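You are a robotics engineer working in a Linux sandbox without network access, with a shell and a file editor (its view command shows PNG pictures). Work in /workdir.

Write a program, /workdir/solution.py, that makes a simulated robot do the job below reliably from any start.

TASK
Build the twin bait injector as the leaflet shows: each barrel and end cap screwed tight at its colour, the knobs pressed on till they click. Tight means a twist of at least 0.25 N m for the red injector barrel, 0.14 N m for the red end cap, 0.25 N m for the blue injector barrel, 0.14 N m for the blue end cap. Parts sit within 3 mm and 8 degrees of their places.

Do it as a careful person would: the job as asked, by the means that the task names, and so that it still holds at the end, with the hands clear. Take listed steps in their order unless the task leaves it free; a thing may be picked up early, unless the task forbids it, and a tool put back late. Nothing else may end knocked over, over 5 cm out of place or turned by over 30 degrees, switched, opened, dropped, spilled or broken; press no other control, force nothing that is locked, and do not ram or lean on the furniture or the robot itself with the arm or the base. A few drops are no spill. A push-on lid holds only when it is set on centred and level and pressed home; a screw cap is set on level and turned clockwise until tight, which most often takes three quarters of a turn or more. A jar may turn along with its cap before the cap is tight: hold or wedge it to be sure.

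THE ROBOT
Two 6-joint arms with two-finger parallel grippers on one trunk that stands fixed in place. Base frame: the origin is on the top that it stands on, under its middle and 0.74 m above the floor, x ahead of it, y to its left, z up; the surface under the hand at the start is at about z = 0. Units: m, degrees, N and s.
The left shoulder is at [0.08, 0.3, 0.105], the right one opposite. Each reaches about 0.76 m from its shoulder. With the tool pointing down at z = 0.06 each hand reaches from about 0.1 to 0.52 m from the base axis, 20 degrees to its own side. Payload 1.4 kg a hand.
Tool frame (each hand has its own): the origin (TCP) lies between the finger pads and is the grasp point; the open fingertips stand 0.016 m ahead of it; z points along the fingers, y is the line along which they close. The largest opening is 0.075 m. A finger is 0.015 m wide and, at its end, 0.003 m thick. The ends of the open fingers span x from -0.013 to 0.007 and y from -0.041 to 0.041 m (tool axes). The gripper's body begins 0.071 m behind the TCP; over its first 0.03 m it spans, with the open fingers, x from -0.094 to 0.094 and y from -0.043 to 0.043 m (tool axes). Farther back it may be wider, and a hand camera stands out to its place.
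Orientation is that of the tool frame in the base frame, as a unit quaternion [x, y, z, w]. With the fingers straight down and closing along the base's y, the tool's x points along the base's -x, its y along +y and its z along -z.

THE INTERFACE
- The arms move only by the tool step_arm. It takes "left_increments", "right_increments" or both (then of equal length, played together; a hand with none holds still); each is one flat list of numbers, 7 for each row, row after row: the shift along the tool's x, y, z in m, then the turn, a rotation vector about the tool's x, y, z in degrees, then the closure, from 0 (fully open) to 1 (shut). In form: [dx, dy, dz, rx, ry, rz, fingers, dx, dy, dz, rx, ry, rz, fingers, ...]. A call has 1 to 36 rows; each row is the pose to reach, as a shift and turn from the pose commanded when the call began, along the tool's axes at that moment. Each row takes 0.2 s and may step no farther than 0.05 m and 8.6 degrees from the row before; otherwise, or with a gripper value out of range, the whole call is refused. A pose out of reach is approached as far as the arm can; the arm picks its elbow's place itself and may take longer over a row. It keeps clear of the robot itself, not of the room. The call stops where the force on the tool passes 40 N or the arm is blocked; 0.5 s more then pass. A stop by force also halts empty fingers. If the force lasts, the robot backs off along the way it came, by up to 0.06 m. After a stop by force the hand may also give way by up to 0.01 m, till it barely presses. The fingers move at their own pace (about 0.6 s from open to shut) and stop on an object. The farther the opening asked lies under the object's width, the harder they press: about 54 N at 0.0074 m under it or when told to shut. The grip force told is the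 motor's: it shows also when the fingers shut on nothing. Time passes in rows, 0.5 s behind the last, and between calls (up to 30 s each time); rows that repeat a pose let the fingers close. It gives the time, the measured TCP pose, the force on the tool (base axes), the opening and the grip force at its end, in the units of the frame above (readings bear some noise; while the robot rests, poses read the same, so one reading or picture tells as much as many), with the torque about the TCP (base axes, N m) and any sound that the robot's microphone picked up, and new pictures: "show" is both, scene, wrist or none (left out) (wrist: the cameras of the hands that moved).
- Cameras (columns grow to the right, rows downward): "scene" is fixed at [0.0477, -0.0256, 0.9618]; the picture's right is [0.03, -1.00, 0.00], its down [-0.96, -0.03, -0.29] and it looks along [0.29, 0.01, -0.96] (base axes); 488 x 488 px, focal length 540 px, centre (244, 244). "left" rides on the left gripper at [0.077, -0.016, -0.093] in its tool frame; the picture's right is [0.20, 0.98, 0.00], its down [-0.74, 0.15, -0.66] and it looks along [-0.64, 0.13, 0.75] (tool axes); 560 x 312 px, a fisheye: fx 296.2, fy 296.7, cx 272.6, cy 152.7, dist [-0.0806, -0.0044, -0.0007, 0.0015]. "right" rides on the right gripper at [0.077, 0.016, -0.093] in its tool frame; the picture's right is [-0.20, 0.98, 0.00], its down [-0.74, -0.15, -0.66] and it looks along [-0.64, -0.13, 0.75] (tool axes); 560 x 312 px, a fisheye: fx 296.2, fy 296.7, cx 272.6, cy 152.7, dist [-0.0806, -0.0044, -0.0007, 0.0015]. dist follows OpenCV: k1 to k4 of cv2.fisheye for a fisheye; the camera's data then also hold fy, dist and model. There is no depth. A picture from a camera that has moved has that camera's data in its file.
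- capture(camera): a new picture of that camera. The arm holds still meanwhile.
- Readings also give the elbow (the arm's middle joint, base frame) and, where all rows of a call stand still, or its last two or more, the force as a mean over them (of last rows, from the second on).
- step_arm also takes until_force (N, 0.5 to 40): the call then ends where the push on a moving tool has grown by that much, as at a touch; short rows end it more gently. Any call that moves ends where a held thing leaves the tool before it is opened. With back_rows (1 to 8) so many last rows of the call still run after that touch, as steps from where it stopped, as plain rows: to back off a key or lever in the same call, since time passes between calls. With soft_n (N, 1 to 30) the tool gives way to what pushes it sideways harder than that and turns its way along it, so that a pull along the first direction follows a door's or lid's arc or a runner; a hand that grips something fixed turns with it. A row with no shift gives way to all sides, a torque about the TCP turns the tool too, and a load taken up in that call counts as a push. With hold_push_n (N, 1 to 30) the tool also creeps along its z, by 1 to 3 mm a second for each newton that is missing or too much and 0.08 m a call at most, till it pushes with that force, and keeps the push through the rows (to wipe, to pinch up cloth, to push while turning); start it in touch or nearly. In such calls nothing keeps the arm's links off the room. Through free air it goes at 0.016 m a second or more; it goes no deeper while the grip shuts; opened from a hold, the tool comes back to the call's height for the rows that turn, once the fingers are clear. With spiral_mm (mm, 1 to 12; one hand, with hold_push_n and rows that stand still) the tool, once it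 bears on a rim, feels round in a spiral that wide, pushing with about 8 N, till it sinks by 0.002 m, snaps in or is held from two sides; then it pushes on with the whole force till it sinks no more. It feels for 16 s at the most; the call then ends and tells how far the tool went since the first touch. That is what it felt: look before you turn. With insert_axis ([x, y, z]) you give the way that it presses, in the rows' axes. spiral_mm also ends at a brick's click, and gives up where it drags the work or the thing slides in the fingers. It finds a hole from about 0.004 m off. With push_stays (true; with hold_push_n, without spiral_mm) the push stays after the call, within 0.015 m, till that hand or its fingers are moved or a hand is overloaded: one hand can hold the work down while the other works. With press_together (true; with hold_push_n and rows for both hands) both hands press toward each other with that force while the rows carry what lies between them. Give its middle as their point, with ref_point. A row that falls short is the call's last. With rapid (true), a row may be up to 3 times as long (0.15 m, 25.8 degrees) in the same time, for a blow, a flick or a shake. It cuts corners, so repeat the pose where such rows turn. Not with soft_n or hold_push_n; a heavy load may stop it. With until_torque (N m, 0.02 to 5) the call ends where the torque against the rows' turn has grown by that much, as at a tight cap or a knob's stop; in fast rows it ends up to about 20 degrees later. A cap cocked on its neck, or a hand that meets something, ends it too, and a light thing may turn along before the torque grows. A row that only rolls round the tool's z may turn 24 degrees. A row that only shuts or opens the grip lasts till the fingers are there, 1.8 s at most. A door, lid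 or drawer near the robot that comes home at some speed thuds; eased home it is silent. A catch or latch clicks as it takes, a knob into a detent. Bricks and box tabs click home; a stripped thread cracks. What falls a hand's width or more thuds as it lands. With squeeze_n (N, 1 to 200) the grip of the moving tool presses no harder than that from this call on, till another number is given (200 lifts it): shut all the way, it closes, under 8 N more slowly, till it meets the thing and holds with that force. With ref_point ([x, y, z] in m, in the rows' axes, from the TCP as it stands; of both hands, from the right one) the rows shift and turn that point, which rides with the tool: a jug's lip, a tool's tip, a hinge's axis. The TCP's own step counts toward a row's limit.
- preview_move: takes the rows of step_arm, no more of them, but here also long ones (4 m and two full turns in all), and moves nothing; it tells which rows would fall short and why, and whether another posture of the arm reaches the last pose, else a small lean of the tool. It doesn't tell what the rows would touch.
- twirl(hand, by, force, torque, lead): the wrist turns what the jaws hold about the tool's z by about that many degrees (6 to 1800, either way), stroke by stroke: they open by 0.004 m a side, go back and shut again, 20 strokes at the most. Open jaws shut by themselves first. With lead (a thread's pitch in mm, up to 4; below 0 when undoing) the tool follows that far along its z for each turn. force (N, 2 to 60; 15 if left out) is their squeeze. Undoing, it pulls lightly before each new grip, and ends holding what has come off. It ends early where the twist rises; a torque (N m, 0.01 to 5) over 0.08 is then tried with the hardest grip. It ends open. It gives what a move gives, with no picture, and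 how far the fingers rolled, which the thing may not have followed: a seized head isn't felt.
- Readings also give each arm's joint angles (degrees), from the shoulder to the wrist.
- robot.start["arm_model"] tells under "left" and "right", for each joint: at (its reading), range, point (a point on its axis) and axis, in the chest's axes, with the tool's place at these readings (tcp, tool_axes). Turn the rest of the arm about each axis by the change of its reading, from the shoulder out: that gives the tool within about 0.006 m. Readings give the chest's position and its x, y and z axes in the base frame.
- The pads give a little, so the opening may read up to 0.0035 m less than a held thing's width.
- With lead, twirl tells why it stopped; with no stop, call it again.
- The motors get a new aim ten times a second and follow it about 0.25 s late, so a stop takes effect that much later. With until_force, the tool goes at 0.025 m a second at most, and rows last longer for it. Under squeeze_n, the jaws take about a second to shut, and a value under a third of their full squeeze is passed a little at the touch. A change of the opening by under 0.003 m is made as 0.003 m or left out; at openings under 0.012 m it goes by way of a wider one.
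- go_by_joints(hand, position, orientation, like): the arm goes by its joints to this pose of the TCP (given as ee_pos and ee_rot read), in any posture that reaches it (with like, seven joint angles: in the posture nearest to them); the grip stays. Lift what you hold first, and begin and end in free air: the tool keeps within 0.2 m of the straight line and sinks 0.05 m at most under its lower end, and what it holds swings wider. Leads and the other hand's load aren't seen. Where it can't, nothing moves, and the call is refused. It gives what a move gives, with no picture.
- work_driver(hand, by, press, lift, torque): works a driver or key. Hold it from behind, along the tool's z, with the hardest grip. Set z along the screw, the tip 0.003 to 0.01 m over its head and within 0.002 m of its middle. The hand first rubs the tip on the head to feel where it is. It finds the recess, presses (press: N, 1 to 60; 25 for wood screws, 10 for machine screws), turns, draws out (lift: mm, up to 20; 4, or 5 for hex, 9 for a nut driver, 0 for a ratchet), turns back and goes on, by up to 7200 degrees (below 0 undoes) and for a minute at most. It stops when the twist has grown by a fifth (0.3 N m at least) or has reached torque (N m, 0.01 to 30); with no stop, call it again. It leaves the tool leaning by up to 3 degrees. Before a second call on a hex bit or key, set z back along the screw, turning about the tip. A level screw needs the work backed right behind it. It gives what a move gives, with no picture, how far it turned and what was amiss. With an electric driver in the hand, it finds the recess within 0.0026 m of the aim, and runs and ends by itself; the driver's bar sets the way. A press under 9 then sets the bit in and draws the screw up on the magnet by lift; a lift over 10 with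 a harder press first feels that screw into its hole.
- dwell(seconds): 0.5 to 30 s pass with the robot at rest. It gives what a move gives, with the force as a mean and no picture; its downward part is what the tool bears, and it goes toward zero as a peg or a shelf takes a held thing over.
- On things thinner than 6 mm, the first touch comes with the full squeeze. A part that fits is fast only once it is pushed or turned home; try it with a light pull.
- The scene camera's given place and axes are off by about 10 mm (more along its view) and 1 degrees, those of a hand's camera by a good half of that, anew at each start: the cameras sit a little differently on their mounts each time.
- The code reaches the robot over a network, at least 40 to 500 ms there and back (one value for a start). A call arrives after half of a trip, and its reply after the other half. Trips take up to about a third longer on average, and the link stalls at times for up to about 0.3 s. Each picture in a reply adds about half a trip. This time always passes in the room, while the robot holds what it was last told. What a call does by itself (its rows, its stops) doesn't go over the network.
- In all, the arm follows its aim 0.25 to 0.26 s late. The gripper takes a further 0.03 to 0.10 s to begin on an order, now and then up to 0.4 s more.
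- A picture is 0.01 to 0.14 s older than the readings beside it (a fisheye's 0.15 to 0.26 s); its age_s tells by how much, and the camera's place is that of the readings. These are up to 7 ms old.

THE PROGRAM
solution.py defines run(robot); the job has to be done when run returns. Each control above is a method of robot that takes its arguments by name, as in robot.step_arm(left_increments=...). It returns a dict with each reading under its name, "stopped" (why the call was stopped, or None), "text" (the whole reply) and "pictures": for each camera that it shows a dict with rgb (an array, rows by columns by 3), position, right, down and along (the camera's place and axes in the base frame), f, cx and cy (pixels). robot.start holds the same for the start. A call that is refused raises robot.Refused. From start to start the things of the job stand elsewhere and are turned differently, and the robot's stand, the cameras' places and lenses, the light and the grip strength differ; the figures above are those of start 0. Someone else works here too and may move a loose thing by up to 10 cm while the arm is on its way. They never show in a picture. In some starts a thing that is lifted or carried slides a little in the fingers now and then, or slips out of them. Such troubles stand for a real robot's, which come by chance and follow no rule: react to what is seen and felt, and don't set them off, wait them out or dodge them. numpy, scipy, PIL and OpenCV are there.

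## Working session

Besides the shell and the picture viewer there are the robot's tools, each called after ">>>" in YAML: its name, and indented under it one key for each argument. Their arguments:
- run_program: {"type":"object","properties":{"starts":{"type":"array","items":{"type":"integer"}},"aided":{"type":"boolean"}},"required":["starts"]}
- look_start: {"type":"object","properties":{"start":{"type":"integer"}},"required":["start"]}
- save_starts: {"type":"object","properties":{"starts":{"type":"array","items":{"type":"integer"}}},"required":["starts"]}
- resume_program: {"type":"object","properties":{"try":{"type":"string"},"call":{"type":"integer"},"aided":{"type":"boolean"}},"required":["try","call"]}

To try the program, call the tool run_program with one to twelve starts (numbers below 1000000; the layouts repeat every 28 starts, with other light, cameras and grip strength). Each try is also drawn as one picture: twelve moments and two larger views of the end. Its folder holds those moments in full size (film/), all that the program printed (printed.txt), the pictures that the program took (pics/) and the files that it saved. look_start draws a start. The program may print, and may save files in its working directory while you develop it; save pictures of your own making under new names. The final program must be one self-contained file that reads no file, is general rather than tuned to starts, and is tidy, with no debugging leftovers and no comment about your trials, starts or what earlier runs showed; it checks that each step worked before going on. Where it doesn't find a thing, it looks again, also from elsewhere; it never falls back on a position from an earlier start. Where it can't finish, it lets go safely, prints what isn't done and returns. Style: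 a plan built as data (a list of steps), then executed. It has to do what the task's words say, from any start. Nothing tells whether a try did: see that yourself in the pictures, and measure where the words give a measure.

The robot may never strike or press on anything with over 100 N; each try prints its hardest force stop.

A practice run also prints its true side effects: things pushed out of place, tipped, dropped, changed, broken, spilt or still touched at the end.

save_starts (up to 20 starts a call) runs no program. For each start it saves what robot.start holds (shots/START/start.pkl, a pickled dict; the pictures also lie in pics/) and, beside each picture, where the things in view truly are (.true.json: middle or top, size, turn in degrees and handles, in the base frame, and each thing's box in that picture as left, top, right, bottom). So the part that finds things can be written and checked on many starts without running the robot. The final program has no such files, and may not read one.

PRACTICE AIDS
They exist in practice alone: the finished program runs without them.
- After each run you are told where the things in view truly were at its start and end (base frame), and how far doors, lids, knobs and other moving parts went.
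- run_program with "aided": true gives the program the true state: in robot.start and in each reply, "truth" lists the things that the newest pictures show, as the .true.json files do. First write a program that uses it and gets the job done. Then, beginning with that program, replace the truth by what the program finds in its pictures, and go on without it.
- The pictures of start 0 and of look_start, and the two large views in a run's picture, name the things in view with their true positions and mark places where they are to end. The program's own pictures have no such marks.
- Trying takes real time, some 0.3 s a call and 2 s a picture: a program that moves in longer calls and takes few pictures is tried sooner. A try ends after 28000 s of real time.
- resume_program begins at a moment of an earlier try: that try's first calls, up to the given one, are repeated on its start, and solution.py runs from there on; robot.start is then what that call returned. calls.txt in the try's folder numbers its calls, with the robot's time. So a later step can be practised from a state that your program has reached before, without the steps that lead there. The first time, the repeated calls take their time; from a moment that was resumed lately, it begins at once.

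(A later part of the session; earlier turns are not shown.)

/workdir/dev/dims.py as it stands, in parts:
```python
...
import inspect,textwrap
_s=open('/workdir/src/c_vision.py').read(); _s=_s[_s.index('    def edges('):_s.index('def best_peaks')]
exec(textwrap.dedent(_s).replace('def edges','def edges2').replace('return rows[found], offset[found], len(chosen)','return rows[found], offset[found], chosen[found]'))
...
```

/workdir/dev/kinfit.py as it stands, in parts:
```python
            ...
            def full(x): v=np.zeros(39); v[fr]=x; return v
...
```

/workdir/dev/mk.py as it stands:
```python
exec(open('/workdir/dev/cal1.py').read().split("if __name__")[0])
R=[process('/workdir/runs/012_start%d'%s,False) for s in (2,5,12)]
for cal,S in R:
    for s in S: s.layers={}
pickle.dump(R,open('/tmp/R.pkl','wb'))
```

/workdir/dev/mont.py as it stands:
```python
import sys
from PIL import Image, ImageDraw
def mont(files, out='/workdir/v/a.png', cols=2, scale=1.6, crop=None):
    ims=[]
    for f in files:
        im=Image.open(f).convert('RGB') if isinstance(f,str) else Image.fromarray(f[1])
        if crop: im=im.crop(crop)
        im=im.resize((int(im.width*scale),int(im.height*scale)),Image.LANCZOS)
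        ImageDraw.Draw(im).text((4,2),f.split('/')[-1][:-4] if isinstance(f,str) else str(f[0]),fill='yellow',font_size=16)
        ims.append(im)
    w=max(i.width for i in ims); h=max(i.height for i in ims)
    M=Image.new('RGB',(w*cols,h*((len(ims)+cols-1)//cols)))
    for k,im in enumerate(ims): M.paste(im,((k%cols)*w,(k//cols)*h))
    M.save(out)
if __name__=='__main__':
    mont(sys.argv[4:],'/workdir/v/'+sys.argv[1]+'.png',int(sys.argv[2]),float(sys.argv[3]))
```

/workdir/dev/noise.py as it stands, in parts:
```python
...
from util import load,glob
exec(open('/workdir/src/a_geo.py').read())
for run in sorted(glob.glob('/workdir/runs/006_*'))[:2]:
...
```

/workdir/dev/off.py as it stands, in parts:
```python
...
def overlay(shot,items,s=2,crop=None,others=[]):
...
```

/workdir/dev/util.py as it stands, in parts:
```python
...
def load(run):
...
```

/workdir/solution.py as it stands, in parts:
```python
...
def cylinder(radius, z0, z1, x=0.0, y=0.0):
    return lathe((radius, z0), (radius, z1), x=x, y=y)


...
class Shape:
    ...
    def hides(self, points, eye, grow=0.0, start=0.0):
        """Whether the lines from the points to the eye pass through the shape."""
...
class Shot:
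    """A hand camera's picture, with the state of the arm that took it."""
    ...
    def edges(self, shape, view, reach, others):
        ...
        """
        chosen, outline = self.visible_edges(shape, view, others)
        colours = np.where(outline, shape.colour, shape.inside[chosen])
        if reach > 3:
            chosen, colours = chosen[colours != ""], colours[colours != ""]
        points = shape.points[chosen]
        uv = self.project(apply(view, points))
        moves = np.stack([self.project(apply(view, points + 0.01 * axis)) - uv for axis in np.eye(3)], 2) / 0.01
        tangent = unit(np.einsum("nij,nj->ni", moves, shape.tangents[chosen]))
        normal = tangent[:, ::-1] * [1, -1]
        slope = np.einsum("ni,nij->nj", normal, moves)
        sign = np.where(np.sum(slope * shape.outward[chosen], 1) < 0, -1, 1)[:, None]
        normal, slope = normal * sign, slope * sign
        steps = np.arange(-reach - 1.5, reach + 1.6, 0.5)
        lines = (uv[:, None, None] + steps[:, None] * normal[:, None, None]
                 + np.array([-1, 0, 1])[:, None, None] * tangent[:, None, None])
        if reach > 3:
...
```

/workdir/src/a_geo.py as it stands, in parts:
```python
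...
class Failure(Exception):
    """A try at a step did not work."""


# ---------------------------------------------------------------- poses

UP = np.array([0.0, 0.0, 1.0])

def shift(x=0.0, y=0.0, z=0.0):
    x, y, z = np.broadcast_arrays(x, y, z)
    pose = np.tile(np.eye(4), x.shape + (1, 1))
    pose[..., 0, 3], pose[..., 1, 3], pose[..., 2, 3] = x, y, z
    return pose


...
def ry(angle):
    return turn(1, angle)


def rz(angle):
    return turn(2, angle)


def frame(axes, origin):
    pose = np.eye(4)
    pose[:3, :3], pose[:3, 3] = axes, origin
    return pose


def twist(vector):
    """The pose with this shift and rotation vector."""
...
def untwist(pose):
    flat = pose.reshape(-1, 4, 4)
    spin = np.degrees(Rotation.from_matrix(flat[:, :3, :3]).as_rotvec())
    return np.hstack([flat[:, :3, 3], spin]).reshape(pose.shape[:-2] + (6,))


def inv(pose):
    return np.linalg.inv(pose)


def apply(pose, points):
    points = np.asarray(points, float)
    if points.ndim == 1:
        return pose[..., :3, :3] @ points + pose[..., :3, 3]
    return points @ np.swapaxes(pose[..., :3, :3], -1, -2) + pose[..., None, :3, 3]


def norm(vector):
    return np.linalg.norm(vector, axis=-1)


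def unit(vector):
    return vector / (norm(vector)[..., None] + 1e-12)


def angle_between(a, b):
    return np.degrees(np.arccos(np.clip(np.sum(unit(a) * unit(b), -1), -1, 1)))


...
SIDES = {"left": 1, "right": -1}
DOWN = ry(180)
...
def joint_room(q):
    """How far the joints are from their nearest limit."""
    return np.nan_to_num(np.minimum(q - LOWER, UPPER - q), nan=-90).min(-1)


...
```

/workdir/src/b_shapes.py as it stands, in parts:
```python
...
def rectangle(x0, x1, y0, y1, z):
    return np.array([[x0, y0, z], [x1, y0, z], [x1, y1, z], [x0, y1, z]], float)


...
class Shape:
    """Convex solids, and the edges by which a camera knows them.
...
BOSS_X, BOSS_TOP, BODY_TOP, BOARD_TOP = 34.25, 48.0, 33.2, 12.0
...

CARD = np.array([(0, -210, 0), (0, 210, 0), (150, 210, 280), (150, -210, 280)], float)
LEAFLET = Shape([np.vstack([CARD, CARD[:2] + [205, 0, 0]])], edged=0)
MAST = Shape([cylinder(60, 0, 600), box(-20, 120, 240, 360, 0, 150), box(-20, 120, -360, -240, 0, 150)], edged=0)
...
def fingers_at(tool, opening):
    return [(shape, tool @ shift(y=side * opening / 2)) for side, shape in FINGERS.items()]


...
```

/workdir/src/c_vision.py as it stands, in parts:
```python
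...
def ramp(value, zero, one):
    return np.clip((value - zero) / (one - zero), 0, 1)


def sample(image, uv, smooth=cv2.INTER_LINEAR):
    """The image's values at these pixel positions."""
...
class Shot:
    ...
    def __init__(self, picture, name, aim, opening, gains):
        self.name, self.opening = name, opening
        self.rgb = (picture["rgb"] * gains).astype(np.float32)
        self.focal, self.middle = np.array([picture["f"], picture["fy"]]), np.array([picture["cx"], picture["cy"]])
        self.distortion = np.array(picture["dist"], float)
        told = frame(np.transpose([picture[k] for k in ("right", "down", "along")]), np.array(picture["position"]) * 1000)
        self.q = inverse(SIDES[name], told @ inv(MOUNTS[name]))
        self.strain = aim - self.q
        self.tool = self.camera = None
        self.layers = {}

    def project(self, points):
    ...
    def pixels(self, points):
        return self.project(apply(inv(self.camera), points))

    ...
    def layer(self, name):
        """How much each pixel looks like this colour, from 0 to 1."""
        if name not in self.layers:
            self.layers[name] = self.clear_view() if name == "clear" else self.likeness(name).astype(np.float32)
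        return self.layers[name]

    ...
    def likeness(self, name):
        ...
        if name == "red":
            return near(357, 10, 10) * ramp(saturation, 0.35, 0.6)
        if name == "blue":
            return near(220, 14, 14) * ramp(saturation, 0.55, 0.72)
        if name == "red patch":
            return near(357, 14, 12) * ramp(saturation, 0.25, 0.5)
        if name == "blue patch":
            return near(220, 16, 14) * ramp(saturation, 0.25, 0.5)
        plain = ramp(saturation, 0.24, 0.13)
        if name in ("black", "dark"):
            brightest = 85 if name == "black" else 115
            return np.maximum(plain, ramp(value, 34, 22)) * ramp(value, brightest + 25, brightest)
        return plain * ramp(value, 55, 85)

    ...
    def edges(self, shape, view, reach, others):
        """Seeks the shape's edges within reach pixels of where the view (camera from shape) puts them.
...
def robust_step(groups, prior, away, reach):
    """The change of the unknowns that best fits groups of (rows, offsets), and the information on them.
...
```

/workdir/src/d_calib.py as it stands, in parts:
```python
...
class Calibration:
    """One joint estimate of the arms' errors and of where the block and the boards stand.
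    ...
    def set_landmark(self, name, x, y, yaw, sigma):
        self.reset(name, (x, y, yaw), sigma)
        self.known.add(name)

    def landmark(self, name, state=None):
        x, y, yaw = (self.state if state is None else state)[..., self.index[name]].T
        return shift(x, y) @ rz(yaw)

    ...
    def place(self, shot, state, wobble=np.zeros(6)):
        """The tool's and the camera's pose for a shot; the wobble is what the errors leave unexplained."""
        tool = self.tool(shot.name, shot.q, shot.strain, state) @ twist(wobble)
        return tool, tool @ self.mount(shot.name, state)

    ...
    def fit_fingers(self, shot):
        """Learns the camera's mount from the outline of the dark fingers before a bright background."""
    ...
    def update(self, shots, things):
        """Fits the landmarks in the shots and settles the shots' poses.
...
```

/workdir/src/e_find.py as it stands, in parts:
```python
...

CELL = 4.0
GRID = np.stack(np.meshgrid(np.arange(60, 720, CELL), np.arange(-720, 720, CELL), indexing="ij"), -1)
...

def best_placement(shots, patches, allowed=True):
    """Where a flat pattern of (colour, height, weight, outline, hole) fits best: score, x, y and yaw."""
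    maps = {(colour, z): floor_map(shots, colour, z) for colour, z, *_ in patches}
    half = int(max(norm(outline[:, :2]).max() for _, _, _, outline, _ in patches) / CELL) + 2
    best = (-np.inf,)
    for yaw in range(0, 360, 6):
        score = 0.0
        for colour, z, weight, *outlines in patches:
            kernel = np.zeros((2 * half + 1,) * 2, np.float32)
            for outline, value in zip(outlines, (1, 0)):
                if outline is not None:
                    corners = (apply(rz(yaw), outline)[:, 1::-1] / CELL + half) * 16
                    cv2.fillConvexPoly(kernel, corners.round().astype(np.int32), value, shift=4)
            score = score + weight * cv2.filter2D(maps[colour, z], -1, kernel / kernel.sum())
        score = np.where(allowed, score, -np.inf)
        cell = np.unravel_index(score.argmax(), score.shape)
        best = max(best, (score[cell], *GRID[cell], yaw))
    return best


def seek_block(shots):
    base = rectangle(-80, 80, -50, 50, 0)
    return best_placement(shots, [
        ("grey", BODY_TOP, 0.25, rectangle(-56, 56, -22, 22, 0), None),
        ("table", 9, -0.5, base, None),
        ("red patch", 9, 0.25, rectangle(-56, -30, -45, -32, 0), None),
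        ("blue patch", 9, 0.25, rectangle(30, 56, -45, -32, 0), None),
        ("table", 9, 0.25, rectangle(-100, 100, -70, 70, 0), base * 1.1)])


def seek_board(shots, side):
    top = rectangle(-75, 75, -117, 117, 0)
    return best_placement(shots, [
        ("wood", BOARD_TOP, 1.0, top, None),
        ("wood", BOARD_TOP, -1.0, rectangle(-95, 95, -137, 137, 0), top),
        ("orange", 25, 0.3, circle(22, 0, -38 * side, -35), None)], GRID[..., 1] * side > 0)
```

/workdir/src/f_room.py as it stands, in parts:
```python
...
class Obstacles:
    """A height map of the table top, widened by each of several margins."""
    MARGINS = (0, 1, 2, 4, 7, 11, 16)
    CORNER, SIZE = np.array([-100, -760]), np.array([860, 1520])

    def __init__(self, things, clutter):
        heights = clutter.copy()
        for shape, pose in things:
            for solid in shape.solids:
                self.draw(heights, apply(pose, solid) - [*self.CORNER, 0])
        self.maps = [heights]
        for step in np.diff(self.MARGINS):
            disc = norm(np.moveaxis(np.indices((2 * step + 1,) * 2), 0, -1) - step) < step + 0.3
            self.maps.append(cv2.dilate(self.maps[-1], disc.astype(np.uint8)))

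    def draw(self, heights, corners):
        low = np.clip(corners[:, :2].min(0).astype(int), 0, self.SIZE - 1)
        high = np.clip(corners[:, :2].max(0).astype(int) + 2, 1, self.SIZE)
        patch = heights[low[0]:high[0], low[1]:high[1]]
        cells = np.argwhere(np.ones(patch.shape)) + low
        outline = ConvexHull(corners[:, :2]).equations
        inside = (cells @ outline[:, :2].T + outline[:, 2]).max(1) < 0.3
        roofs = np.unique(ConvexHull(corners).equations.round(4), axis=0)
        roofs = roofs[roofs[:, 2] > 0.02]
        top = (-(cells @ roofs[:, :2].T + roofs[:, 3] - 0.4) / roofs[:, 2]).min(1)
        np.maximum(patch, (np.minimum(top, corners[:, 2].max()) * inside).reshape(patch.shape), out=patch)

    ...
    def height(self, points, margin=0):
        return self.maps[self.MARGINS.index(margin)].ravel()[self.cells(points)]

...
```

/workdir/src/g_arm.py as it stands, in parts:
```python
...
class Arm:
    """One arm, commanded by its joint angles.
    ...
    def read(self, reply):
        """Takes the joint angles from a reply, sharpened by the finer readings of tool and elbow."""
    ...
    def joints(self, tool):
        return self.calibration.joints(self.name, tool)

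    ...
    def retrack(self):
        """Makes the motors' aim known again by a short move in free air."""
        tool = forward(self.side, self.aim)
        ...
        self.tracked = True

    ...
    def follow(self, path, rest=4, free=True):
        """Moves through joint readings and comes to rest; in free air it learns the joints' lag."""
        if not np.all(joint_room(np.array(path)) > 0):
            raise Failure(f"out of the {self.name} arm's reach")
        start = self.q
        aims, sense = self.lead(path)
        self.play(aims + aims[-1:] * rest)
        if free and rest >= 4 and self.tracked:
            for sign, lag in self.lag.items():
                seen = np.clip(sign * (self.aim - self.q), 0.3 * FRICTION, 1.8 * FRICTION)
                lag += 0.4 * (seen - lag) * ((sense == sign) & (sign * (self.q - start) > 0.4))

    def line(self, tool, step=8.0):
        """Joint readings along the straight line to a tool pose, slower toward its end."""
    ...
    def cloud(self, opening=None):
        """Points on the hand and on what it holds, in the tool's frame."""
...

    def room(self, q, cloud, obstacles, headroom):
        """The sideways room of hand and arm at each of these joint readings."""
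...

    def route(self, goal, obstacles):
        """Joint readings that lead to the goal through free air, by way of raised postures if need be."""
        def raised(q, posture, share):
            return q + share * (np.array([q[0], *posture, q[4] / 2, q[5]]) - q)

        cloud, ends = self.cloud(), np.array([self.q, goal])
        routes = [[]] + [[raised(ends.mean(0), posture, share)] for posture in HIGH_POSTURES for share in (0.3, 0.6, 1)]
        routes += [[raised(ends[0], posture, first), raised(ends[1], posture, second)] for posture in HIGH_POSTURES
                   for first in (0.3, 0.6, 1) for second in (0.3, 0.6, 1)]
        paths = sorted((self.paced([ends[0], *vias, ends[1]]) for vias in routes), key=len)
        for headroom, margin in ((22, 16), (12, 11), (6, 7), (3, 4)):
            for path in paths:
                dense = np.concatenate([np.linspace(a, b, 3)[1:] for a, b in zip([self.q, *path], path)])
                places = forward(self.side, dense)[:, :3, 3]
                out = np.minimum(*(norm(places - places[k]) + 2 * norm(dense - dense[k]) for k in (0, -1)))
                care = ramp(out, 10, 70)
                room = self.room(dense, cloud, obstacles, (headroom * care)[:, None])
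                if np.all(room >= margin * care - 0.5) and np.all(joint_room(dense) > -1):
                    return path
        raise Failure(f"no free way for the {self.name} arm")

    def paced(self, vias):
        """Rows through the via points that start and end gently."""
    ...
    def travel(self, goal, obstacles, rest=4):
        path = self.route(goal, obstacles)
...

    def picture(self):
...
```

```bash
cd /workdir; python3 - <<'E'
p='src/b_shapes.py'; s=open(p).read()
s=s.replace('''CARD = np.array([(0, -210, 0), (0, 210, 0), (150, 210, 280), (150, -210, 280)], float)
LEAFLET = Shape([np.vstack([CARD, CARD[:2] + [205, 0, 0]])], edged=0)''','''CARD = np.array([(0, 210, 0), (0, -210, 0), (150, -210, 280), (150, 210, 280)], float)
LEAFLET = Shape([np.vstack([CARD, CARD[:2] + [205, 0, 0]])], "off table", [(CARD, 1, "off table")], edged=0, spacing=10.0)''')
open(p,'w').write(s)
p='src/f_room.py'; s=open(p).read()
s=s.replace('''    CORNER, SIZE = np.array([-100, -760]), np.array([860, 1520])
''','').replace('self.CORNER','CORNER').replace('self.SIZE','EXTENT')
open(p,'w').write(s)
p='src/e_find.py'; s=open(p).read()
a=s.index('CELL = 4.0'); b=s.index('def best_placement')
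s=s[:a]+'''CORNER, EXTENT, CELL = np.array([-40, -740]), np.array([780, 1480]), 4
GRID = CORNER + (np.moveaxis(np.indices(EXTENT // CELL), 0, -1) + 0.5) * CELL


def floor_views(shots, colour, z):
    """For each shot, how well it sees each place at height z, and how much that looks like a colour."""
    points = np.dstack([GRID, np.full(GRID.shape[:2], z)]).astype(np.float32)
    for shot in shots:
        if z not in shot.floors:
            uv, sight = shot.pixels(points).astype(np.float32), shot.camera[:3, 3] - points
            shot.floors[z] = uv, (sample(shot.layer("clear"), uv) * (sight[..., 2] / norm(sight)) ** 3).astype(np.float32)
        uv, weight = shot.floors[z]
        yield weight, sample(shot.layer(colour), uv)


def floor_map(shots, colour, z):
    total, weights = 0.0, 1e-2
    for weight, likeness in floor_views(shots, colour, z):
        total, weights = total + weight * likeness, weights + weight
    return total / weights


'''+s[b:]
s=s.replace('def best_placement(shots, patches, allowed=True):','def best_placement(shots, patches, allowed=True, yaws=range(0, 360, 6)):').replace('for yaw in range(0, 360, 6):','for yaw in yaws:')
s=s.replace('("table", 9, -0.5','("table", 10, -0.5').replace('patch", 9,','patch", 10,').replace('("table", 9, 0.25','("table", 10, 0.25')
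s=s.replace('("wood", BOARD_TOP,','("wood", 10,').replace('("orange", 25,','("orange", 20,').replace('("grey", BODY_TOP,','("grey", 33,')
s+='''

def seek_leaflet(shots):
    patches = [("table", 10, 1.0, rectangle(-30, -5, -210, 210, 0), None)]
    for z in (10, 33, 90):
        depth = z * CARD[2, 0] / CARD[2, 2]
        face = rectangle(depth, depth + 12, -210, 210, 0)
        patches += [("table", z, -0.6, face, None), ("paper", z, 0.3, face, None),
                    ("table", z, 0.2, rectangle(depth, depth + 12, -235, 235, 0), face)]
    _, x, y, yaw = best_placement(shots, patches, (GRID[..., 0] > 330) & (np.abs(GRID[..., 1]) < 350), range(-45, 46, 3))
    return fit_pose(LEAFLET, shift(x, y) @ rz(yaw), shots, [], (10, 10, 1, 0.2, 0.2, 3), (16, 10, 6, 4))[0]


def seek_clutter(shots, things):
    """A height map of whatever else covers the table."""
    views = list(floor_views(shots, "table", 10))
    seen = np.max([weight > 0.05 for weight, _ in views], 0)
    bare = np.max([(weight > 0.05) * likeness for weight, likeness in views], 0) > 0.6
    known = Obstacles(things, np.zeros(EXTENT, np.float32)).height(GRID, 11) > 0
    disc = cv2.getStructuringElement(cv2.MORPH_ELLIPSE, (15, 15))
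    covered = cv2.morphologyEx((seen & ~bare & ~known).astype(np.uint8), cv2.MORPH_OPEN, disc)
    depth = cv2.distanceTransform(covered, cv2.DIST_L2, 5) * CELL
    return cv2.resize(np.minimum(covered * 15 + 2.5 * depth, 105).astype(np.float32), None, fx=CELL, fy=CELL)


def fit_pose(shape, pose, shots, others, sigma, reaches, axes=np.eye(3), slack=0.5):
    """Fits a shape's edges to the shots; gives its pose and the share of its edges that was found.

    Sigma is the doubt about the given pose, along and about the axes; slack is that of the cameras' places.
    """
    pivot = frame(axes, apply(pose, shape.centre))
    doubts = np.concatenate([sigma, np.full(3 * len(shots), slack)])
    unknowns, prior = np.zeros(len(doubts)), np.diag(1 / doubts ** 2)
    seen_from = [(inv(shot.camera), others + fingers_at(shot.tool, shot.opening)) for shot in shots]
    seen_from = [(view, [(other, view @ place) for other, place in near]) for view, near in seen_from]
    groups, sought = [], 0
    for reach in reaches:
        poses = pivot @ twist(unknowns[:6] + 1e-3 * np.vstack([np.zeros(6), np.eye(6)])) @ inv(pivot) @ pose
        change = untwist(inv(poses[0]) @ poses[1:]).T / 1e-3
        groups, sought = [], 0
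        for k, (shot, (view, near)) in enumerate(zip(shots, seen_from)):
            own = slice(6 + 3 * k, 9 + 3 * k)
            found, offsets, count = shot.edges(shape, view @ shift(*unknowns[own]) @ poses[0], reach, near)
            rows = np.zeros((len(found), len(unknowns)))
            rows[:, :6], rows[:, own] = found @ change, found[:, :3] @ poses[0, :3, :3].T
            groups.append((rows, offsets))
            sought += count
        unknowns += robust_step(groups, prior, unknowns, reach)[0]
    share = sum(np.sum(np.abs(offsets) < 0.7) for _, offsets in groups) / max(sought, 12)
    return pivot @ twist(unknowns[:6]) @ inv(pivot) @ pose, share
'''
open(p,'w').write(s)
p='src/c_vision.py'; s=open(p).read()
s=s.replace('self.layers = {}\n','self.layers, self.floors = {}, {}\n')
s=s.replace('''        plain = ramp(''','''        if name == "paper":
            return ramp(saturation, 0.26, 0.18) * ramp(value, 70, 100)
        plain = ramp(''')
open(p,'w').write(s)
E
python3 dev/mk.py | grep -E 'wobble|seek'
cat > /tmp/a.py <<'E'
exec(open('/workdir/dev/off.py').read())
R=pickle.load(open('/tmp/R.pkl','rb')); out=[]
for cal,S in R:
    sv=[s for s in S if s.tag=='survey']
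    for s in sv: s.floors={}
    t=time.time(); P=seek_leaflet(sv); print(untwist(P),time.time()-t)
    th=[(LANDMARKS[n],cal.landmark(n)) for n in LANDMARKS]+[(LEAFLET,P),(MAST,np.eye(4))]
    c=seek_clutter(sv,th); H=Obstacles(th,c).maps[0]
    out+=[(i,overlay(sv[i],[(LEAFLET,P)],1)) for i in (2,8)]+[('h',cv2.resize(cv2.applyColorMap(np.clip(H[::-1,::-1]*1.5,0,255).astype(np.uint8),cv2.COLORMAP_TURBO),(560,295)))]
mont(out,cols=3,scale=1)
E
python3 /tmp/a.py
```

```text
seek 2.7854576110839844
shares [0.72 0.83 0.93] wobble [0.18 0.16 0.17 0.04 0.04 0.04]
seek 2.7407047748565674
shares [0.78 0.83 0.92] wobble [0.28 0.2  0.14 0.05 0.06 0.04]
seek 2.781881809234619
shares [0.69 0.76 0.93] wobble [0.13 0.18 0.14 0.04 0.03 0.03]
[ 444.95 -201.27    3.     -0.07    0.06    7.28] 1.4365248680114746
[496.61 155.27   3.11  -0.06  -0.01  -0.36] 1.4038503170013428
[529.41 -47.59   1.1   -0.08  -0.04  -2.1 ] 1.4342494010925293
```

View /workdir/v/a.png

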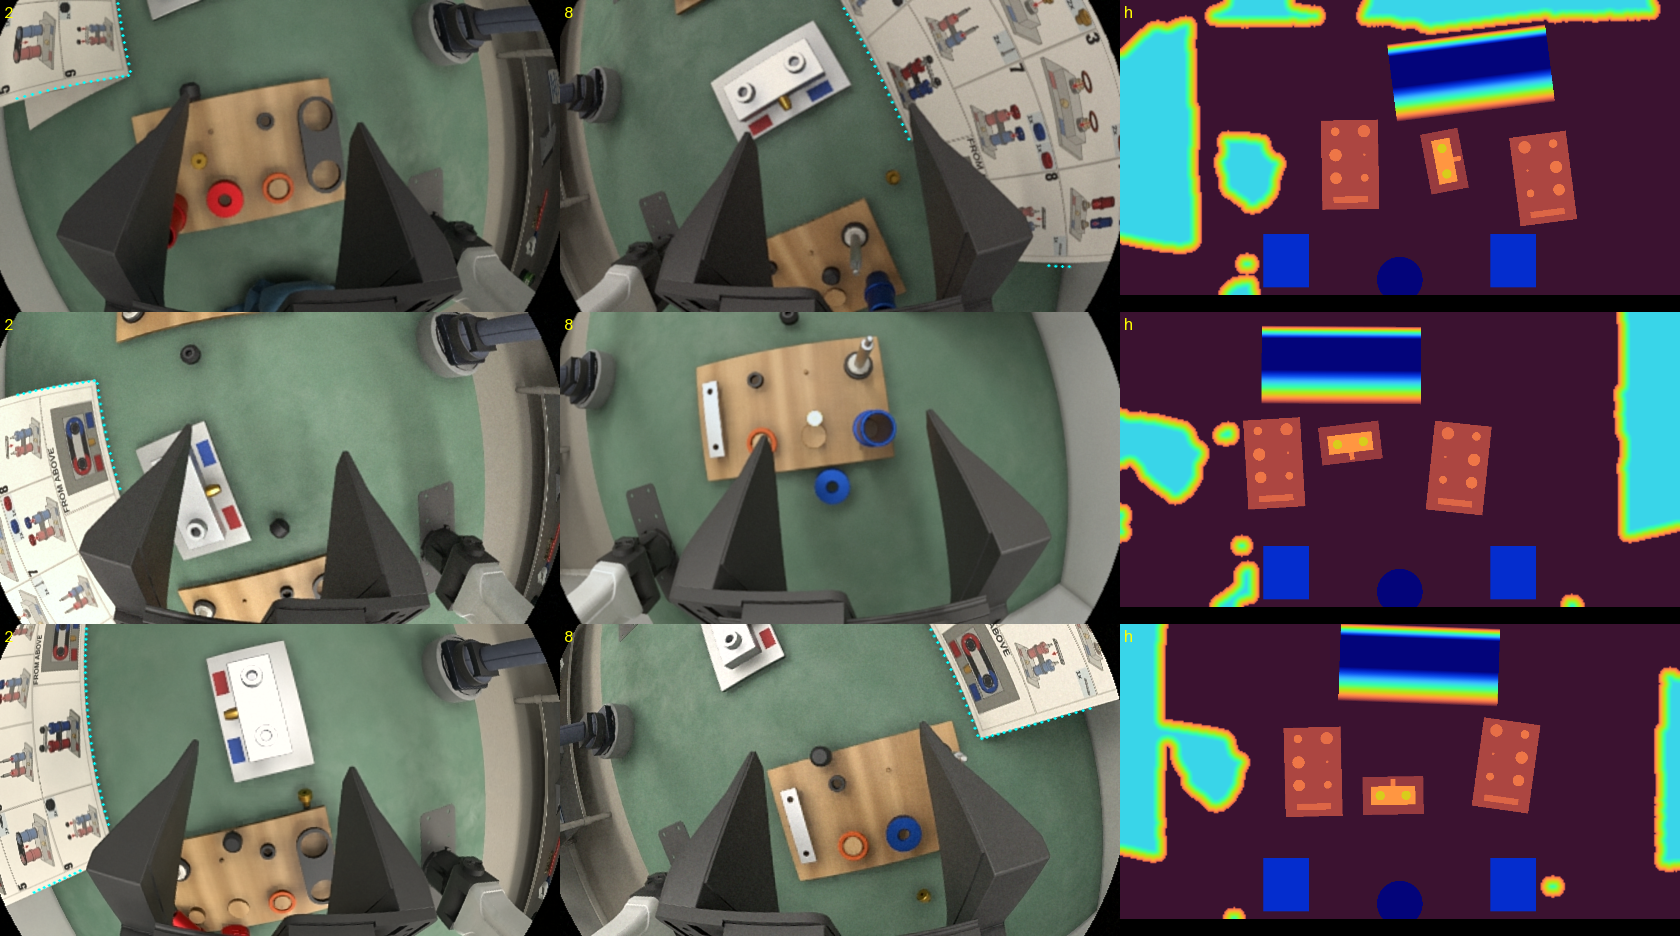

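```bash
cd /workdir; cat > src/i_bench.py <<'E'


# ---------------------------------------------------------------- what is known of the bench

PARK = np.array([20, 0, 85, 60, 0, 0.0])
SURVEY = np.array([[15, -10, 100, 85, 0, 0], [-15, -10, 100, 85, 0, 0], [-45, -10, 100, 85, 0, 0],
                   [-45, 10, 83, 85, -35, 90], [-20, 5, 88, 85, -35, 90], [8, 5, 88, 85, -35, 90],
                   [35, 5, 88, 85, -35, 90]], float)
LEANS = [(0, 0)] + [(lean, way) for lean in (20, 40) for way in range(0, 360, 45)]
VIEW_TURNS = np.array([rz(way) @ ry(lean) @ rz(roll) @ DOWN for lean, way in LEANS for roll in range(0, 360, 15)])


def mirrored(q, side):
    return q * [side, 1, 1, 1, side, side]


class Bench:
    """The arms, and what their cameras have shown of the things on the table."""

    def __init__(self, robot):
        self.calibration = Calibration()
        self.arms = {name: Arm(robot, name, self.calibration) for name in SIDES}
        self.parts = {}
        self.fixed, self.clutter = [(MAST, np.eye(4))], np.zeros(EXTENT, np.float32)
        self.overview = []

    @property
    def block(self):
        return self.calibration.landmark("block")

    def loose(self, *but):
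        return [(part.kind.shape, part.pose) for part in self.parts.values() if part.pose is not None and part not in but]

    def things(self, *but):
        landmarks = [(LANDMARKS[name], self.calibration.landmark(name)) for name in sorted(self.calibration.known)
                     if name not in but]
        return self.fixed + landmarks + self.loose(*but)

    def obstacles(self, *but):
        return Obstacles(self.things(*but, *(arm.held for arm in self.arms.values())), self.clutter)

    def wake(self):
        """Raises the hands and learns how each camera sits, from the fingers seen against the wall."""
        for arm in self.arms.values():
            arm.follow(arm.line(shift(z=35) @ arm.tool, 15), rest=0)
            arm.follow(arm.paced([arm.aim, np.array([arm.q[0], *PARK[1:4], 0, arm.q[5]])]), rest=0)
            arm.aim = mirrored(PARK, arm.side)
            arm.retrack()
            for swing in (0, -12, 12, -25):
                arm.follow(arm.paced([arm.q, mirrored(PARK + [swing, 0, 0, 0, 0, 0], arm.side)]))
                if self.calibration.fit_fingers(arm.picture()) > 0.6:
                    break

    def sweep(self, arm):
        shots = []
        for q in mirrored(SURVEY, arm.side):
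            arm.follow(arm.paced([arm.q, q]))
            shots.append(arm.picture())
        arm.follow(arm.paced([arm.q, mirrored(PARK, arm.side)]), rest=0)
        if arm.gains is None:
            casts = [cast for cast in map(table_cast, (shot.rgb for shot in shots)) if cast is not None]
            arm.gains = np.median(casts, 0) if casts else np.ones(3)
            for shot in shots:
                shot.rgb *= arm.gains
        for shot in shots:
            shot.tool, shot.camera = self.calibration.place(shot, self.calibration.state)
        return shots

    def survey(self):
        """Looks over the whole table and finds the landmarks."""
        shots = self.overview = [shot for arm in self.arms.values() for shot in self.sweep(arm)]
        for name in LANDMARKS:
            found = seek_block(shots) if name == "block" else seek_board(shots, SIDES[name.split()[0]])
            self.calibration.set_landmark(name, *found[1:], (12, 12, 5))
        self.calibration.update(shots, [])
        for shot in shots:
            shot.floors.clear()
        self.fixed = [(MAST, np.eye(4)), (LEAFLET, seek_leaflet(shots))]

    def look(self, arm):
        shot = arm.picture()
        if arm.held:
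            arm.held.pose = arm.tool @ arm.grip
        shot.shares = self.calibration.update([shot], self.loose())
        return shot

    def view(self, arm, point, distance, earlier=(), but=(), slant=40):
        """Takes a picture of a point from about this distance, and from another side than earlier shots."""
        mount, obstacles = self.calibration.mount(arm.name)[:3, 3], self.obstacles()
        ray = unit([0, 0, 60] - mount)
        distances = np.repeat(distance * np.array([1, 1.2, 1.5, 1.9]), len(VIEW_TURNS))
        tools = np.tile(VIEW_TURNS, (4, 1, 1))
        tools[:, :3, 3] = point - np.einsum("nij,nj->ni", tools[:, :3, :3], mount + ray * distances[:, None])
        q, sights = arm.joints(tools), -tools[:, :3, :3] @ ray
        merit = -distances / 30 - np.abs(q - arm.q).max(1) / 60 - np.abs(angle_between(sights, UP) - slant) / 12
        if earlier:
            merit += np.min([np.minimum(angle_between(sights, shot.camera[:3, 3] - point), 65) for shot in earlier], 0) / 10
        order = np.flatnonzero(joint_room(q) > 4)
        order = order[np.argsort(-merit[order])]
        spots = point + 7 * np.vstack([np.eye(3), -np.eye(3)[:2]])
        screens = [(shape, inv(pose)) for shape, pose in self.things(*but)]
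        for batch in np.array_split(order, len(order) // 40 + 1):
            for k in batch[arm.room(q[batch], arm.cloud(), obstacles, 12) >= 11] if len(batch) else ():
                eye = apply(tools[k], mount)
                if not any(shape.hides(apply(back, spots), apply(back, eye), start=0.06).any() for shape, back in screens):
                    try:
                        arm.travel(q[k], obstacles)
                    except NoWay:
                        continue
                    return self.look(arm)
        raise Failure("no free view")
E
python3 - <<'E'
p='/workdir/src/a_geo.py'; s=open(p).read()
s=s.replace('''did not work."""
''','''did not work."""


class NoWay(Failure):
    """A move could not be planned; nothing has moved."""
''')
open(p,'w').write(s)
p='/workdir/src/g_arm.py'; s=open(p).read()
s=s.replace('raise Failure(f"no free way','raise NoWay(f"no free way').replace('raise Failure(f"out of the','raise NoWay(f"out of the')
open(p,'w').write(s)
E
cat > dev/build.sh <<'E'
#!/bin/bash
# build.sh [dev files...]: src modules + the given dev files -> solution.py
cd /workdir; cat src/[a-y]_*.py "$@" > solution.py; python3 -c "import ast;ast.parse(open('solution.py').read())" && wc -l solution.py
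E
chmod +x dev/build.sh
cat > dev/rec.py <<'E'


# ---- development only: logging
import pickle, time, traceback
np.set_printoptions(precision=2, suppress=True, linewidth=200)
_logf = None
class Rec:
    def __init__(s, r): s.r, s.start, s.Refused, s.n, s.t, s.truth = r, r.start, r.Refused, 0, r.start['time'], {}
    def __getattr__(s, name):
        def call(**kw):
            o = getattr(s.r, name)(**kw); s.n += 1; s.t = o.get('time', s.t); s.last = o
            return o
        return call
REC = None; SHOTS = []
def log(*a):
    global _logf
    if _logf is None: _logf = open('log.txt', 'w')
    print('%4d %5.0f %4.0f' % (REC.n, REC.t, time.process_time()), *[np.round(x, 2) if isinstance(x, (float, np.floating)) else x for x in a], file=_logf, flush=True)
_picture = Arm.picture
def _pic(self):
    s = _picture(self); s.truth = REC.last.get('truth'); s.n = REC.n; s.tag = TAG[0]; s.raw = REC.last['pictures'][self.name]['rgb']; s.gains = self.gains; SHOTS.append(s); return s
Arm.picture = _pic
TAG = ['']
def save_shots(bench, extra=None):
    L = []
    for s in SHOTS:
        d = {k: v for k, v in s.__dict__.items() if k not in ('rgb', 'layers', 'floors', 'shares')}; d['gains'] = bench.arms[s.name].gains; L.append(d)
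    c = bench.calibration
    pickle.dump(dict(shots=L, cal=(c.state, c.covariance, c.known), fixed=[p for _, p in bench.fixed], extra=extra), open('shots.pkl', 'wb'))
E
cat > dev/e8.py <<'E'
class Dummy:
    def __init__(s, shape, pose): s.kind = s; s.shape = shape; s.pose = pose
def run(robot):
    global REC
    REC = Rec(robot); b = Bench(REC); T = {}
    try:
        TAG[0] = 'park'; b.wake(); TAG[0] = 'survey'; b.survey(); log('surveyed')
        for s in SHOTS:
            for t in s.truth: T[t['name'], tuple(t['centre'])] = t
        T = [t for t in T.values() if 'size' in t and 'board' not in t['name'] and 'block' not in t['name']]
        for i, t in enumerate(T):
            r = max(t['size']) * 500 if t['tilt'] > 20 or 'brace' in t['name'] or 'link' in t['name'] else t['size'][0] * 500
            b.parts[i] = Dummy(Shape([cylinder(r + 5, 0, t['foot_top_z'][1] * 1000)], edged=0), shift(*np.array(t['centre'][:2]) * 1000))
        b.clutter = seek_clutter(b.overview, b.things())
        for name, arm in b.arms.items():
            for i, t in enumerate(T):
                if t['centre'][1] * arm.side < 0: continue
                TAG[0] = i; got = []
                for k in range(3):
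                    try:
                        big = 'barrel' in t['name'] or 'rod' in t['name']
                        got.append(b.view(arm, np.array(t['centre']) * 1000, 165 if big else 135, got, [b.parts[i]], (55, 55, 25)[k]))
                        log(t['name'], norm(got[-1].camera[:3, 3] - np.array(t['centre']) * 1000), arm.q, arm.aim - arm.q)
                    except Failure as e: log('fail', e)
            arm.travel(mirrored(PARK, arm.side), b.obstacles(), 0); log(arm.lag)
    except Exception: log(traceback.format_exc())
    save_shots(b, T)
E
cat >> dev/off.py <<'E'
def load(run):
    D=pickle.load(open(glob.glob('/workdir/runs/%s*'%run)[0]+'/shots.pkl','rb') if not run.startswith('/') else open(run+'/shots.pkl','rb')); S=[]
    for d in D['shots']:
        s=Shot.__new__(Shot); s.__dict__.update(d); s.rgb=(s.raw*(1 if s.gains is None else s.gains)).astype(np.float32); s.layers={}; s.floors={}; S.append(s)
    cal=Calibration(); cal.state,cal.covariance,cal.known=D['cal']
    return cal,S,D
E
dev/build.sh dev/rec.py dev/e8.py
```

```text
1181 solution.py
```

>>> run_program:
  starts: [0,3,13,24]
  aided: true

```text
start 0: the program ran to its end; ended at 8 s after 5 calls; force stops 0; side effects: none; picture: runs/013_start0/film.png
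truly, at the start (base frame, m): blending block middle [0.305, 0.053, 0.024], turned -131.0 degrees; nozzle insert middle [0.479, 0.18, 0.01], turned 84.0 degrees; seal ring middle [0.325, 0.31, 0.023], turned -92.0 degrees; plunger rod middle [0.444, 0.229, 0.067], turned -92.0 degrees; barrel brace middle [0.266, 0.274, 0.024], turned -92.0 degrees; nozzle insert middle [0.373, -0.343, 0.01], turned -113.0 degrees; seal ring middle [0.321, -0.278, 0.023], turned -90.0 degrees; plunger rod middle [0.444, -0.202, 0.067], turned -90.0 degrees; link bar middle [0.264, -0.24, 0.024], turned -90.0 degrees; red injector barrel middle [0.562, 0.199, 0.019], turned -35.0 degrees; red end cap middle [0.373, 0.24, 0.02], turned -90.0 degrees; push knob middle [0.405, 0.179, 0.012], turned 174.0 degrees; blue injector barrel middle [0.444, -0.278, 0.055], turned -90.0 degrees; blue end cap middle [0.382, -0.278, 0.02], turned -90.0 degrees; push knob middle [0.31, -0.14, 0.011], turned -26.0 degrees; injector parts board middle [0.358, 0.271, 0.012], turned -92.0 degrees
truly, at the end (base frame, m): blending block middle [0.305, 0.053, 0.024], turned -131.0 degrees; nozzle insert middle [0.479, 0.18, 0.01], turned 84.0 degrees; seal ring middle [0.325, 0.31, 0.023], turned -92.0 degrees; plunger rod middle [0.444, 0.229, 0.067], turned -92.0 degrees; barrel brace middle [0.266, 0.274, 0.024], turned -92.0 degrees; nozzle insert middle [0.373, -0.343, 0.01], turned -113.0 degrees; seal ring middle [0.321, -0.278, 0.023], turned -90.0 degrees; plunger rod middle [0.444, -0.202, 0.067], turned -90.0 degrees; link bar middle [0.264, -0.24, 0.024], turned -90.0 degrees; red injector barrel middle [0.562, 0.199, 0.019], turned -35.0 degrees; red end cap middle [0.373, 0.24, 0.02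], turned -90.0 degrees; push knob middle [0.405, 0.179, 0.012], turned 174.0 degrees; blue injector barrel middle [0.444, -0.278, 0.055], turned -90.0 degrees; blue end cap middle [0.382, -0.278, 0.02], turned -90.0 degrees; push knob middle [0.31, -0.14, 0.011], turned -26.0 degrees; injector parts board middle [0.356, -0.24, 0.012], turned -90.0 degrees

start 3: the program ran to its end; ended at 0 s after 0 calls; force stops 0; side effects: none; picture: runs/013_start3/film.png
truly, at the start (base frame, m): blending block middle [0.407, 0.041, 0.024], turned -171.0 degrees; nozzle insert middle [0.25, 0.194, 0.01], turned -20.0 degrees; seal ring middle [0.267, 0.366, 0.023], turned -118.0 degrees; plunger rod middle [0.341, 0.241, 0.067], turned -118.0 degrees; barrel brace middle [0.199, 0.358, 0.024], turned -118.0 degrees; nozzle insert middle [0.516, -0.22, 0.01], turned 118.0 degrees; seal ring middle [0.321, -0.269, 0.023], turned -77.0 degrees; plunger rod middle [0.424, -0.168, 0.067], turned -77.0 degrees; link bar middle [0.257, -0.244, 0.024], turned -77.0 degrees; red injector barrel middle [0.498, 0.235, 0.019], turned 149.0 degrees; red end cap middle [0.321, 0.337, 0.02], turned -118.0 degrees; push knob middle [0.249, 0.312, 0.023], turned 124.0 degrees; blue injector barrel middle [0.436, -0.328, 0.019], turned -100.0 degrees; blue end cap middle [0.38, -0.256, 0.02], turned -77.0 degrees; push knob middle [0.345, -0.212, 0.023], turned -110.0 degrees; injector parts board middle [0.347, -0.224, 0.012], turned -77.0 degrees
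truly, at the end (base frame, m): blending block middle [0.407, 0.041, 0.024], turned -171.0 degrees; nozzle insert middle [0.25, 0.194, 0.01], turned -20.0 degrees; seal ring middle [0.267, 0.366, 0.023], turned -118.0 degrees; plunger rod middle [0.341, 0.241, 0.067], turned -118.0 degrees; barrel brace middle [0.199, 0.358, 0.024], turned -118.0 degrees; nozzle insert middle [0.516, -0.22, 0.01], turned 118.0 degrees; seal ring middle [0.321, -0.269, 0.023], turned -77.0 degrees; plunger rod middle [0.424, -0.168, 0.067], turned -77.0 degrees; link bar middle [0.257, -0.244, 0.024], turned -77.0 degrees; red injector barrel middle [0.498, 0.235, 0.019], turned 149.0 degrees; red end cap middle [0.321, 0.337, 0.02], turned -118.0 degrees; push knob middle [0.249, 0.312, 0.023], turned 124.0 degrees; blue injector barrel middle [0.436, -0.328, 0.019], turned -100.0 degrees; blue end cap middle [0.38, -0.256, 0.02], turned -77.0 degrees; push knob middle [0.345, -0.212, 0.023], turned -110.0 degrees; injector parts board middle [0.347, -0.224, 0.012], turned -77.0 degrees

start 13: the program ran to its end; ended at 306 s after 126 calls; force stops 0; side effects: none; picture: runs/013_start13/film.png
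truly, at the start (base frame, m): blending block middle [0.286, -0.114, 0.024], turned 160.0 degrees; nozzle insert middle [0.365, -0.02, 0.008], turned -180.0 degrees; seal ring middle [0.344, 0.163, 0.023], turned -104.0 degrees; plunger rod middle [0.445, 0.059, 0.067], turned -104.0 degrees; barrel brace middle [0.279, 0.14, 0.024], turned -104.0 degrees; nozzle insert middle [0.41, -0.492, 0.01], turned -115.0 degrees; seal ring middle [0.304, -0.424, 0.023], turned -90.0 degrees; plunger rod middle [0.427, -0.348, 0.067], turned -90.0 degrees; link bar middle [0.247, -0.386, 0.024], turned -90.0 degrees; red injector barrel middle [0.463, 0.133, 0.055], turned -104.0 degrees; red end cap middle [0.415, 0.208, 0.008], turned -79.0 degrees; push knob middle [0.314, -0.006, 0.012], turned -12.0 degrees; blue injector barrel middle [0.427, -0.424, 0.055], turned -90.0 degrees; blue end cap middle [0.365, -0.424, 0.02], turned -90.0 degrees; push knob middle [0.4, -0.272, 0.011], turned -4.0 degrees; blue t-shirt middle [0.354, 0.387, 0.03], its own corners (two of the hem, then the upper outer ends) [[0.388, 0.5, 0.003], [0.296, 0.392, 0.002], [0.311, 0.378, 0.014], [0.429, 0.426, 0.001]], the middle of its top edge [0.325, 0.324, 0.005], 19% lying open
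truly, at the end (base frame, m): blending block middle [0.286, -0.114, 0.024], turned 160.0 degrees; nozzle insert middle [0.365, -0.02, 0.008], turned -180.0 degrees; seal ring middle [0.344, 0.163, 0.023], turned -104.0 degrees; plunger rod middle [0.445, 0.059, 0.067], turned -104.0 degrees; barrel brace middle [0.279, 0.14, 0.024], turned -104.0 degrees; nozzle insert middle [0.41, -0.492, 0.01], turned -115.0 degrees; seal ring middle [0.304, -0.424, 0.023], turned -90.0 degrees; plunger rod middle [0.427, -0.348, 0.067], turned -90.0 degrees; link bar middle [0.247, -0.386, 0.024], turned -90.0 degrees; red injector barrel middle [0.463, 0.133, 0.055], turned -104.0 degrees; red end cap middle [0.415, 0.208, 0.008], turned -79.0 degrees; push knob middle [0.314, -0.006, 0.012], turned -12.0 degrees; blue injector barrel middle [0.427, -0.424, 0.055], turned -90.0 degrees; blue end cap middle [0.365, -0.424, 0.02], turned -90.0 degrees; push knob middle [0.4, -0.272, 0.011], turned -4.0 degrees; blue t-shirt middle [0.354, 0.387, 0.03], its own corners (two of the hem, then the upper outer ends) [[0.388, 0.5, 0.003], [0.296, 0.392, 0.002], [0.311, 0.378, 0.014], [0.429, 0.426, 0.001]], the middle of its top edge [0.325, 0.324, 0.005], 19% lying open

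start 24: the program ran to its end; ended at 7 s after 5 calls; force stops 0; side effects: none; picture: runs/013_start24/film.png
truly, at the start (base frame, m): blending block middle [0.288, 0.044, 0.024], turned -152.0 degrees; nozzle insert middle [0.24, 0.371, 0.01], turned -84.0 degrees; seal ring middle [0.274, 0.301, 0.023], turned -90.0 degrees; plunger rod middle [0.397, 0.225, 0.067], turned -90.0 degrees; barrel brace middle [0.217, 0.264, 0.024], turned -90.0 degrees; nozzle insert middle [0.31, -0.145, 0.01], turned 46.0 degrees; seal ring middle [0.236, -0.294, 0.023], turned -86.0 degrees; plunger rod middle [0.354, -0.21, 0.067], turned -86.0 degrees; link bar middle [0.177, -0.259, 0.024], turned -86.0 degrees; red injector barrel middle [0.397, 0.301, 0.055], turned -90.0 degrees; red end cap middle [0.313, 0.367, 0.008], turned 126.0 degrees; push knob middle [0.342, 0.266, 0.023], turned 98.0 degrees; blue injector barrel middle [0.38, -0.304, 0.031], turned -167.0 degrees; blue end cap middle [0.312, -0.34, 0.015], turned -160.0 degrees; push knob middle [0.249, -0.124, 0.012], turned 174.0 degrees; injector parts board middle [0.309, 0.263, 0.012], turned -90.0 degrees
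truly, at the end (base frame, m): blending block middle [0.288, 0.044, 0.024], turned -152.0 degrees; nozzle insert middle [0.24, 0.371, 0.01], turned -84.0 degrees; seal ring middle [0.274, 0.301, 0.023], turned -90.0 degrees; plunger rod middle [0.397, 0.225, 0.067], turned -90.0 degrees; barrel brace middle [0.217, 0.264, 0.024], turned -90.0 degrees; nozzle insert middle [0.31, -0.145, 0.01], turned 46.0 degrees; seal ring middle [0.236, -0.294, 0.023], turned -86.0 degrees; plunger rod middle [0.354, -0.21, 0.067], turned -86.0 degrees; link bar middle [0.177, -0.259, 0.024], turned -86.0 degrees; red injector barrel middle [0.397, 0.301, 0.055], turned -90.0 degrees; red end cap middle [0.313, 0.367, 0.008], turned 126.0 degrees; push knob middle [0.342, 0.266, 0.023], turned 98.0 degrees; blue injector barrel middle [0.38, -0.304, 0.031], turned -167.0 degrees; blue end cap middle [0.312, -0.34, 0.015], turned -160.0 degrees; push knob middle [0.249, -0.124, 0.012], turned 174.0 degrees; injector parts board middle [0.268, -0.254, 0.012], turned -86.0 degrees
```

```bash
cd /workdir; for s in 0 3 24; do tail -n 5 runs/013_start$s/log.txt; done; cat runs/013_start0/calls.txt | cut -c1-200; cut -c1-150 runs/013_start13/log.txt | tail -28
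```

```text
    ~~~~~~~~~~^^^^^^^^^^^^^^^^^^^^^^^^^^^^^^^^^^^^^^^^^^^^^^
  File "solution.py", line 942, in follow
    raise NoWay(f"out of the {self.name} arm's reach")
<run_path>.NoWay: out of the right arm's reach

    ~~~~~~~~~~^^^^^^^^^^^^^^^^^^^^^^^^^^^^^^^^^^^^^^^^^^^^^^
  File "solution.py", line 942, in follow
    raise NoWay(f"out of the {self.name} arm's reach")
<run_path>.NoWay: out of the left arm's reach

    ~~~~~~~~~~^^^^^^^^^^^^^^^^^^^^^^^^^^^^^^^^^^^^^^^^^^^^^^
  File "solution.py", line 942, in follow
    raise NoWay(f"out of the {self.name} arm's reach")
<run_path>.NoWay: out of the right arm's reach

1 1.6 s step_arm
2 3.9 s step_arm
3 5.3 s go_by_joints
4 7.5 s step_arm
5 8.1 s capture
  73   159    9 nozzle insert 136.94 [43.21 26.05 90.81 37.91  0.92 -0.11] [ 0.22  1.17  0.73 -0.49  0.37  0.49]
  75   164    9 nozzle insert 133.76 [ 44.47  31.93  81.39  61.61 -20.56 -91.3 ] [ 0.22  1.01 -0.95  0.34 -0.57 -0.29]
  77   168   10 nozzle insert 162.66 [  27.28   34.08   81.45   66.53   18.63 -102.83] [-0.26  1.23 -1.19  0.5   0.68 -0.52]
  79   174   10 nozzle insert 163.48 [-42.7    8.6  119.36  16.71  25.31 -11.53] [-0.39  1.11  0.84 -1.02  0.95  0.69]
  81   179   10 nozzle insert 136.41 [-38.61  26.37  93.41  51.38  39.18  79.92] [ 0.42  0.96 -1.    0.43  0.77  0.66]
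  83   186   10 nozzle insert 130.82 [-36.96  29.52  88.65  57.55  -0.92 -84.52] [ 0.33  1.15 -0.57  0.58 -0.59 -0.74]
  85   190   10 seal ring 162.34 [-21.5   10.66 105.12  68.37 -19.29 -86.52] [ 0.09  0.84  0.49  0.64 -0.71 -0.34]
  87   194   11 seal ring 134.56 [-19.5   -2.5  123.58  36.59  -8.8    3.87] [ 0.34  0.66  1.09 -1.01  0.52  0.7 ]
  89   201   11 seal ring 157.9 [-64.44   7.66 128.97  57.33  36.04 -96.77] [-0.36  0.49  0.83 -0.51  0.87 -0.63]
  91   208   11 plunger rod 165.07 [ -3.6   11.65  92.7   55.29 -13.47 -40.99] [ 0.11  1.04  0.61 -0.29 -0.65  0.4 ]
  93   213   11 plunger rod 164.34 [-10.17  14.35  89.48  60.5   16.03  51.56] [-0.29  1.02  0.36  0.58  0.71  0.71]
  95   218   11 plunger rod 164.62 [ 11.98  18.08  91.11  70.57 -19.91 105.64] [ 0.3   0.99  0.78  0.52 -0.95  0.55]
  97   223   12 link bar 161.26 [-30.16 -20.82 132.41  59.13  18.83  87.71] [-0.35 -0.3   0.43 -0.59  0.65 -0.62]
  99   228   12 link bar 161.67 [-21.27 -25.72 135.78  47.02  -8.52 -24.4 ] [ 0.35 -0.49  0.68 -0.63 -0.69 -0.46]
 101   233   12 link bar 161.32 [-51.07   1.21 122.12  69.06  11.34 -83.78] [-0.37  0.62  0.69  0.59  0.64 -0.67]
 103   239   12 push knob 135.75 [ 51.26  30.36  82.51  64.32 -20.48 -82.99] [ 0.13  1.06 -0.92  0.34 -0.59  0.48]
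 105   244   13 push knob 163.06 [ 31.51  13.61 112.83  25.53  33.14 -10.71] [-0.31  1.12  0.75 -0.81  1.    0.74]
 107   250   13 push knob 162.72 [ 57.43  22.29  91.49  61.56  -0.47 105.68] [ 0.24  1.14 -1.17  0.54 -0.47  0.82]
 109   256   13 blue injector barrel 164.28 [-21.7   20.5   83.74  63.49  17.9   63.5 ] [-0.18  0.99 -1.2   0.71  0.7  -0.5 ]
 111   261   13 blue injector barrel 196.59 [-33.18  -8.61 123.52  26.01  20.41 -35.01] [-0.36 -1.02  0.88 -0.67  0.79 -0.61]
 113   266   13 blue injector barrel 165.21 [-25.07  23.44  80.21  72.08  -0.71 -96.66] [ 0.33  1.19 -1.35  0.74 -0.65 -0.61]
 115   271   14 blue end cap 161.7 [-25.71   4.59 112.75  40.52   8.11   7.53] [-0.1   0.8   0.79 -0.67  0.7   0.61]
 117   278   14 blue end cap 162.05 [ -29.63    9.73  107.22   58.15   -1.09 -107.04] [-0.27  0.94  0.44  0.59 -0.33 -0.55]
 119   282   14 blue end cap 159.89 [ -53.04   11.74  124.05   47.82   38.49 -110.91] [-0.18  0.78  0.66 -0.55  0.91 -0.74]
 121   291   15 push knob 135.43 [ 12.51  18.68 103.12  43.19 -16.73 -12.5 ] [ 0.4   1.11 -0.63 -0.16 -0.97  0.42]
 123   296   15 push knob 133.97 [  9.51   4.72 119.6   35.5   11.6   77.13] [-0.2   0.66  1.04 -1.04  0.48  0.44]
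 125   300   15 push knob 163.37 [ 19.25  29.11  85.92  78.59  -9.52 112.8 ] [ 0.27  1.23 -1.27  0.71 -0.51  0.57]
 126   306   15 {1: array([0.3 , 1.09, 0.85, 0.68, 0.68, 0.54]), -1: array([0.21, 0.77, 1.23, 0.69, 0.62, 0.64])}
```

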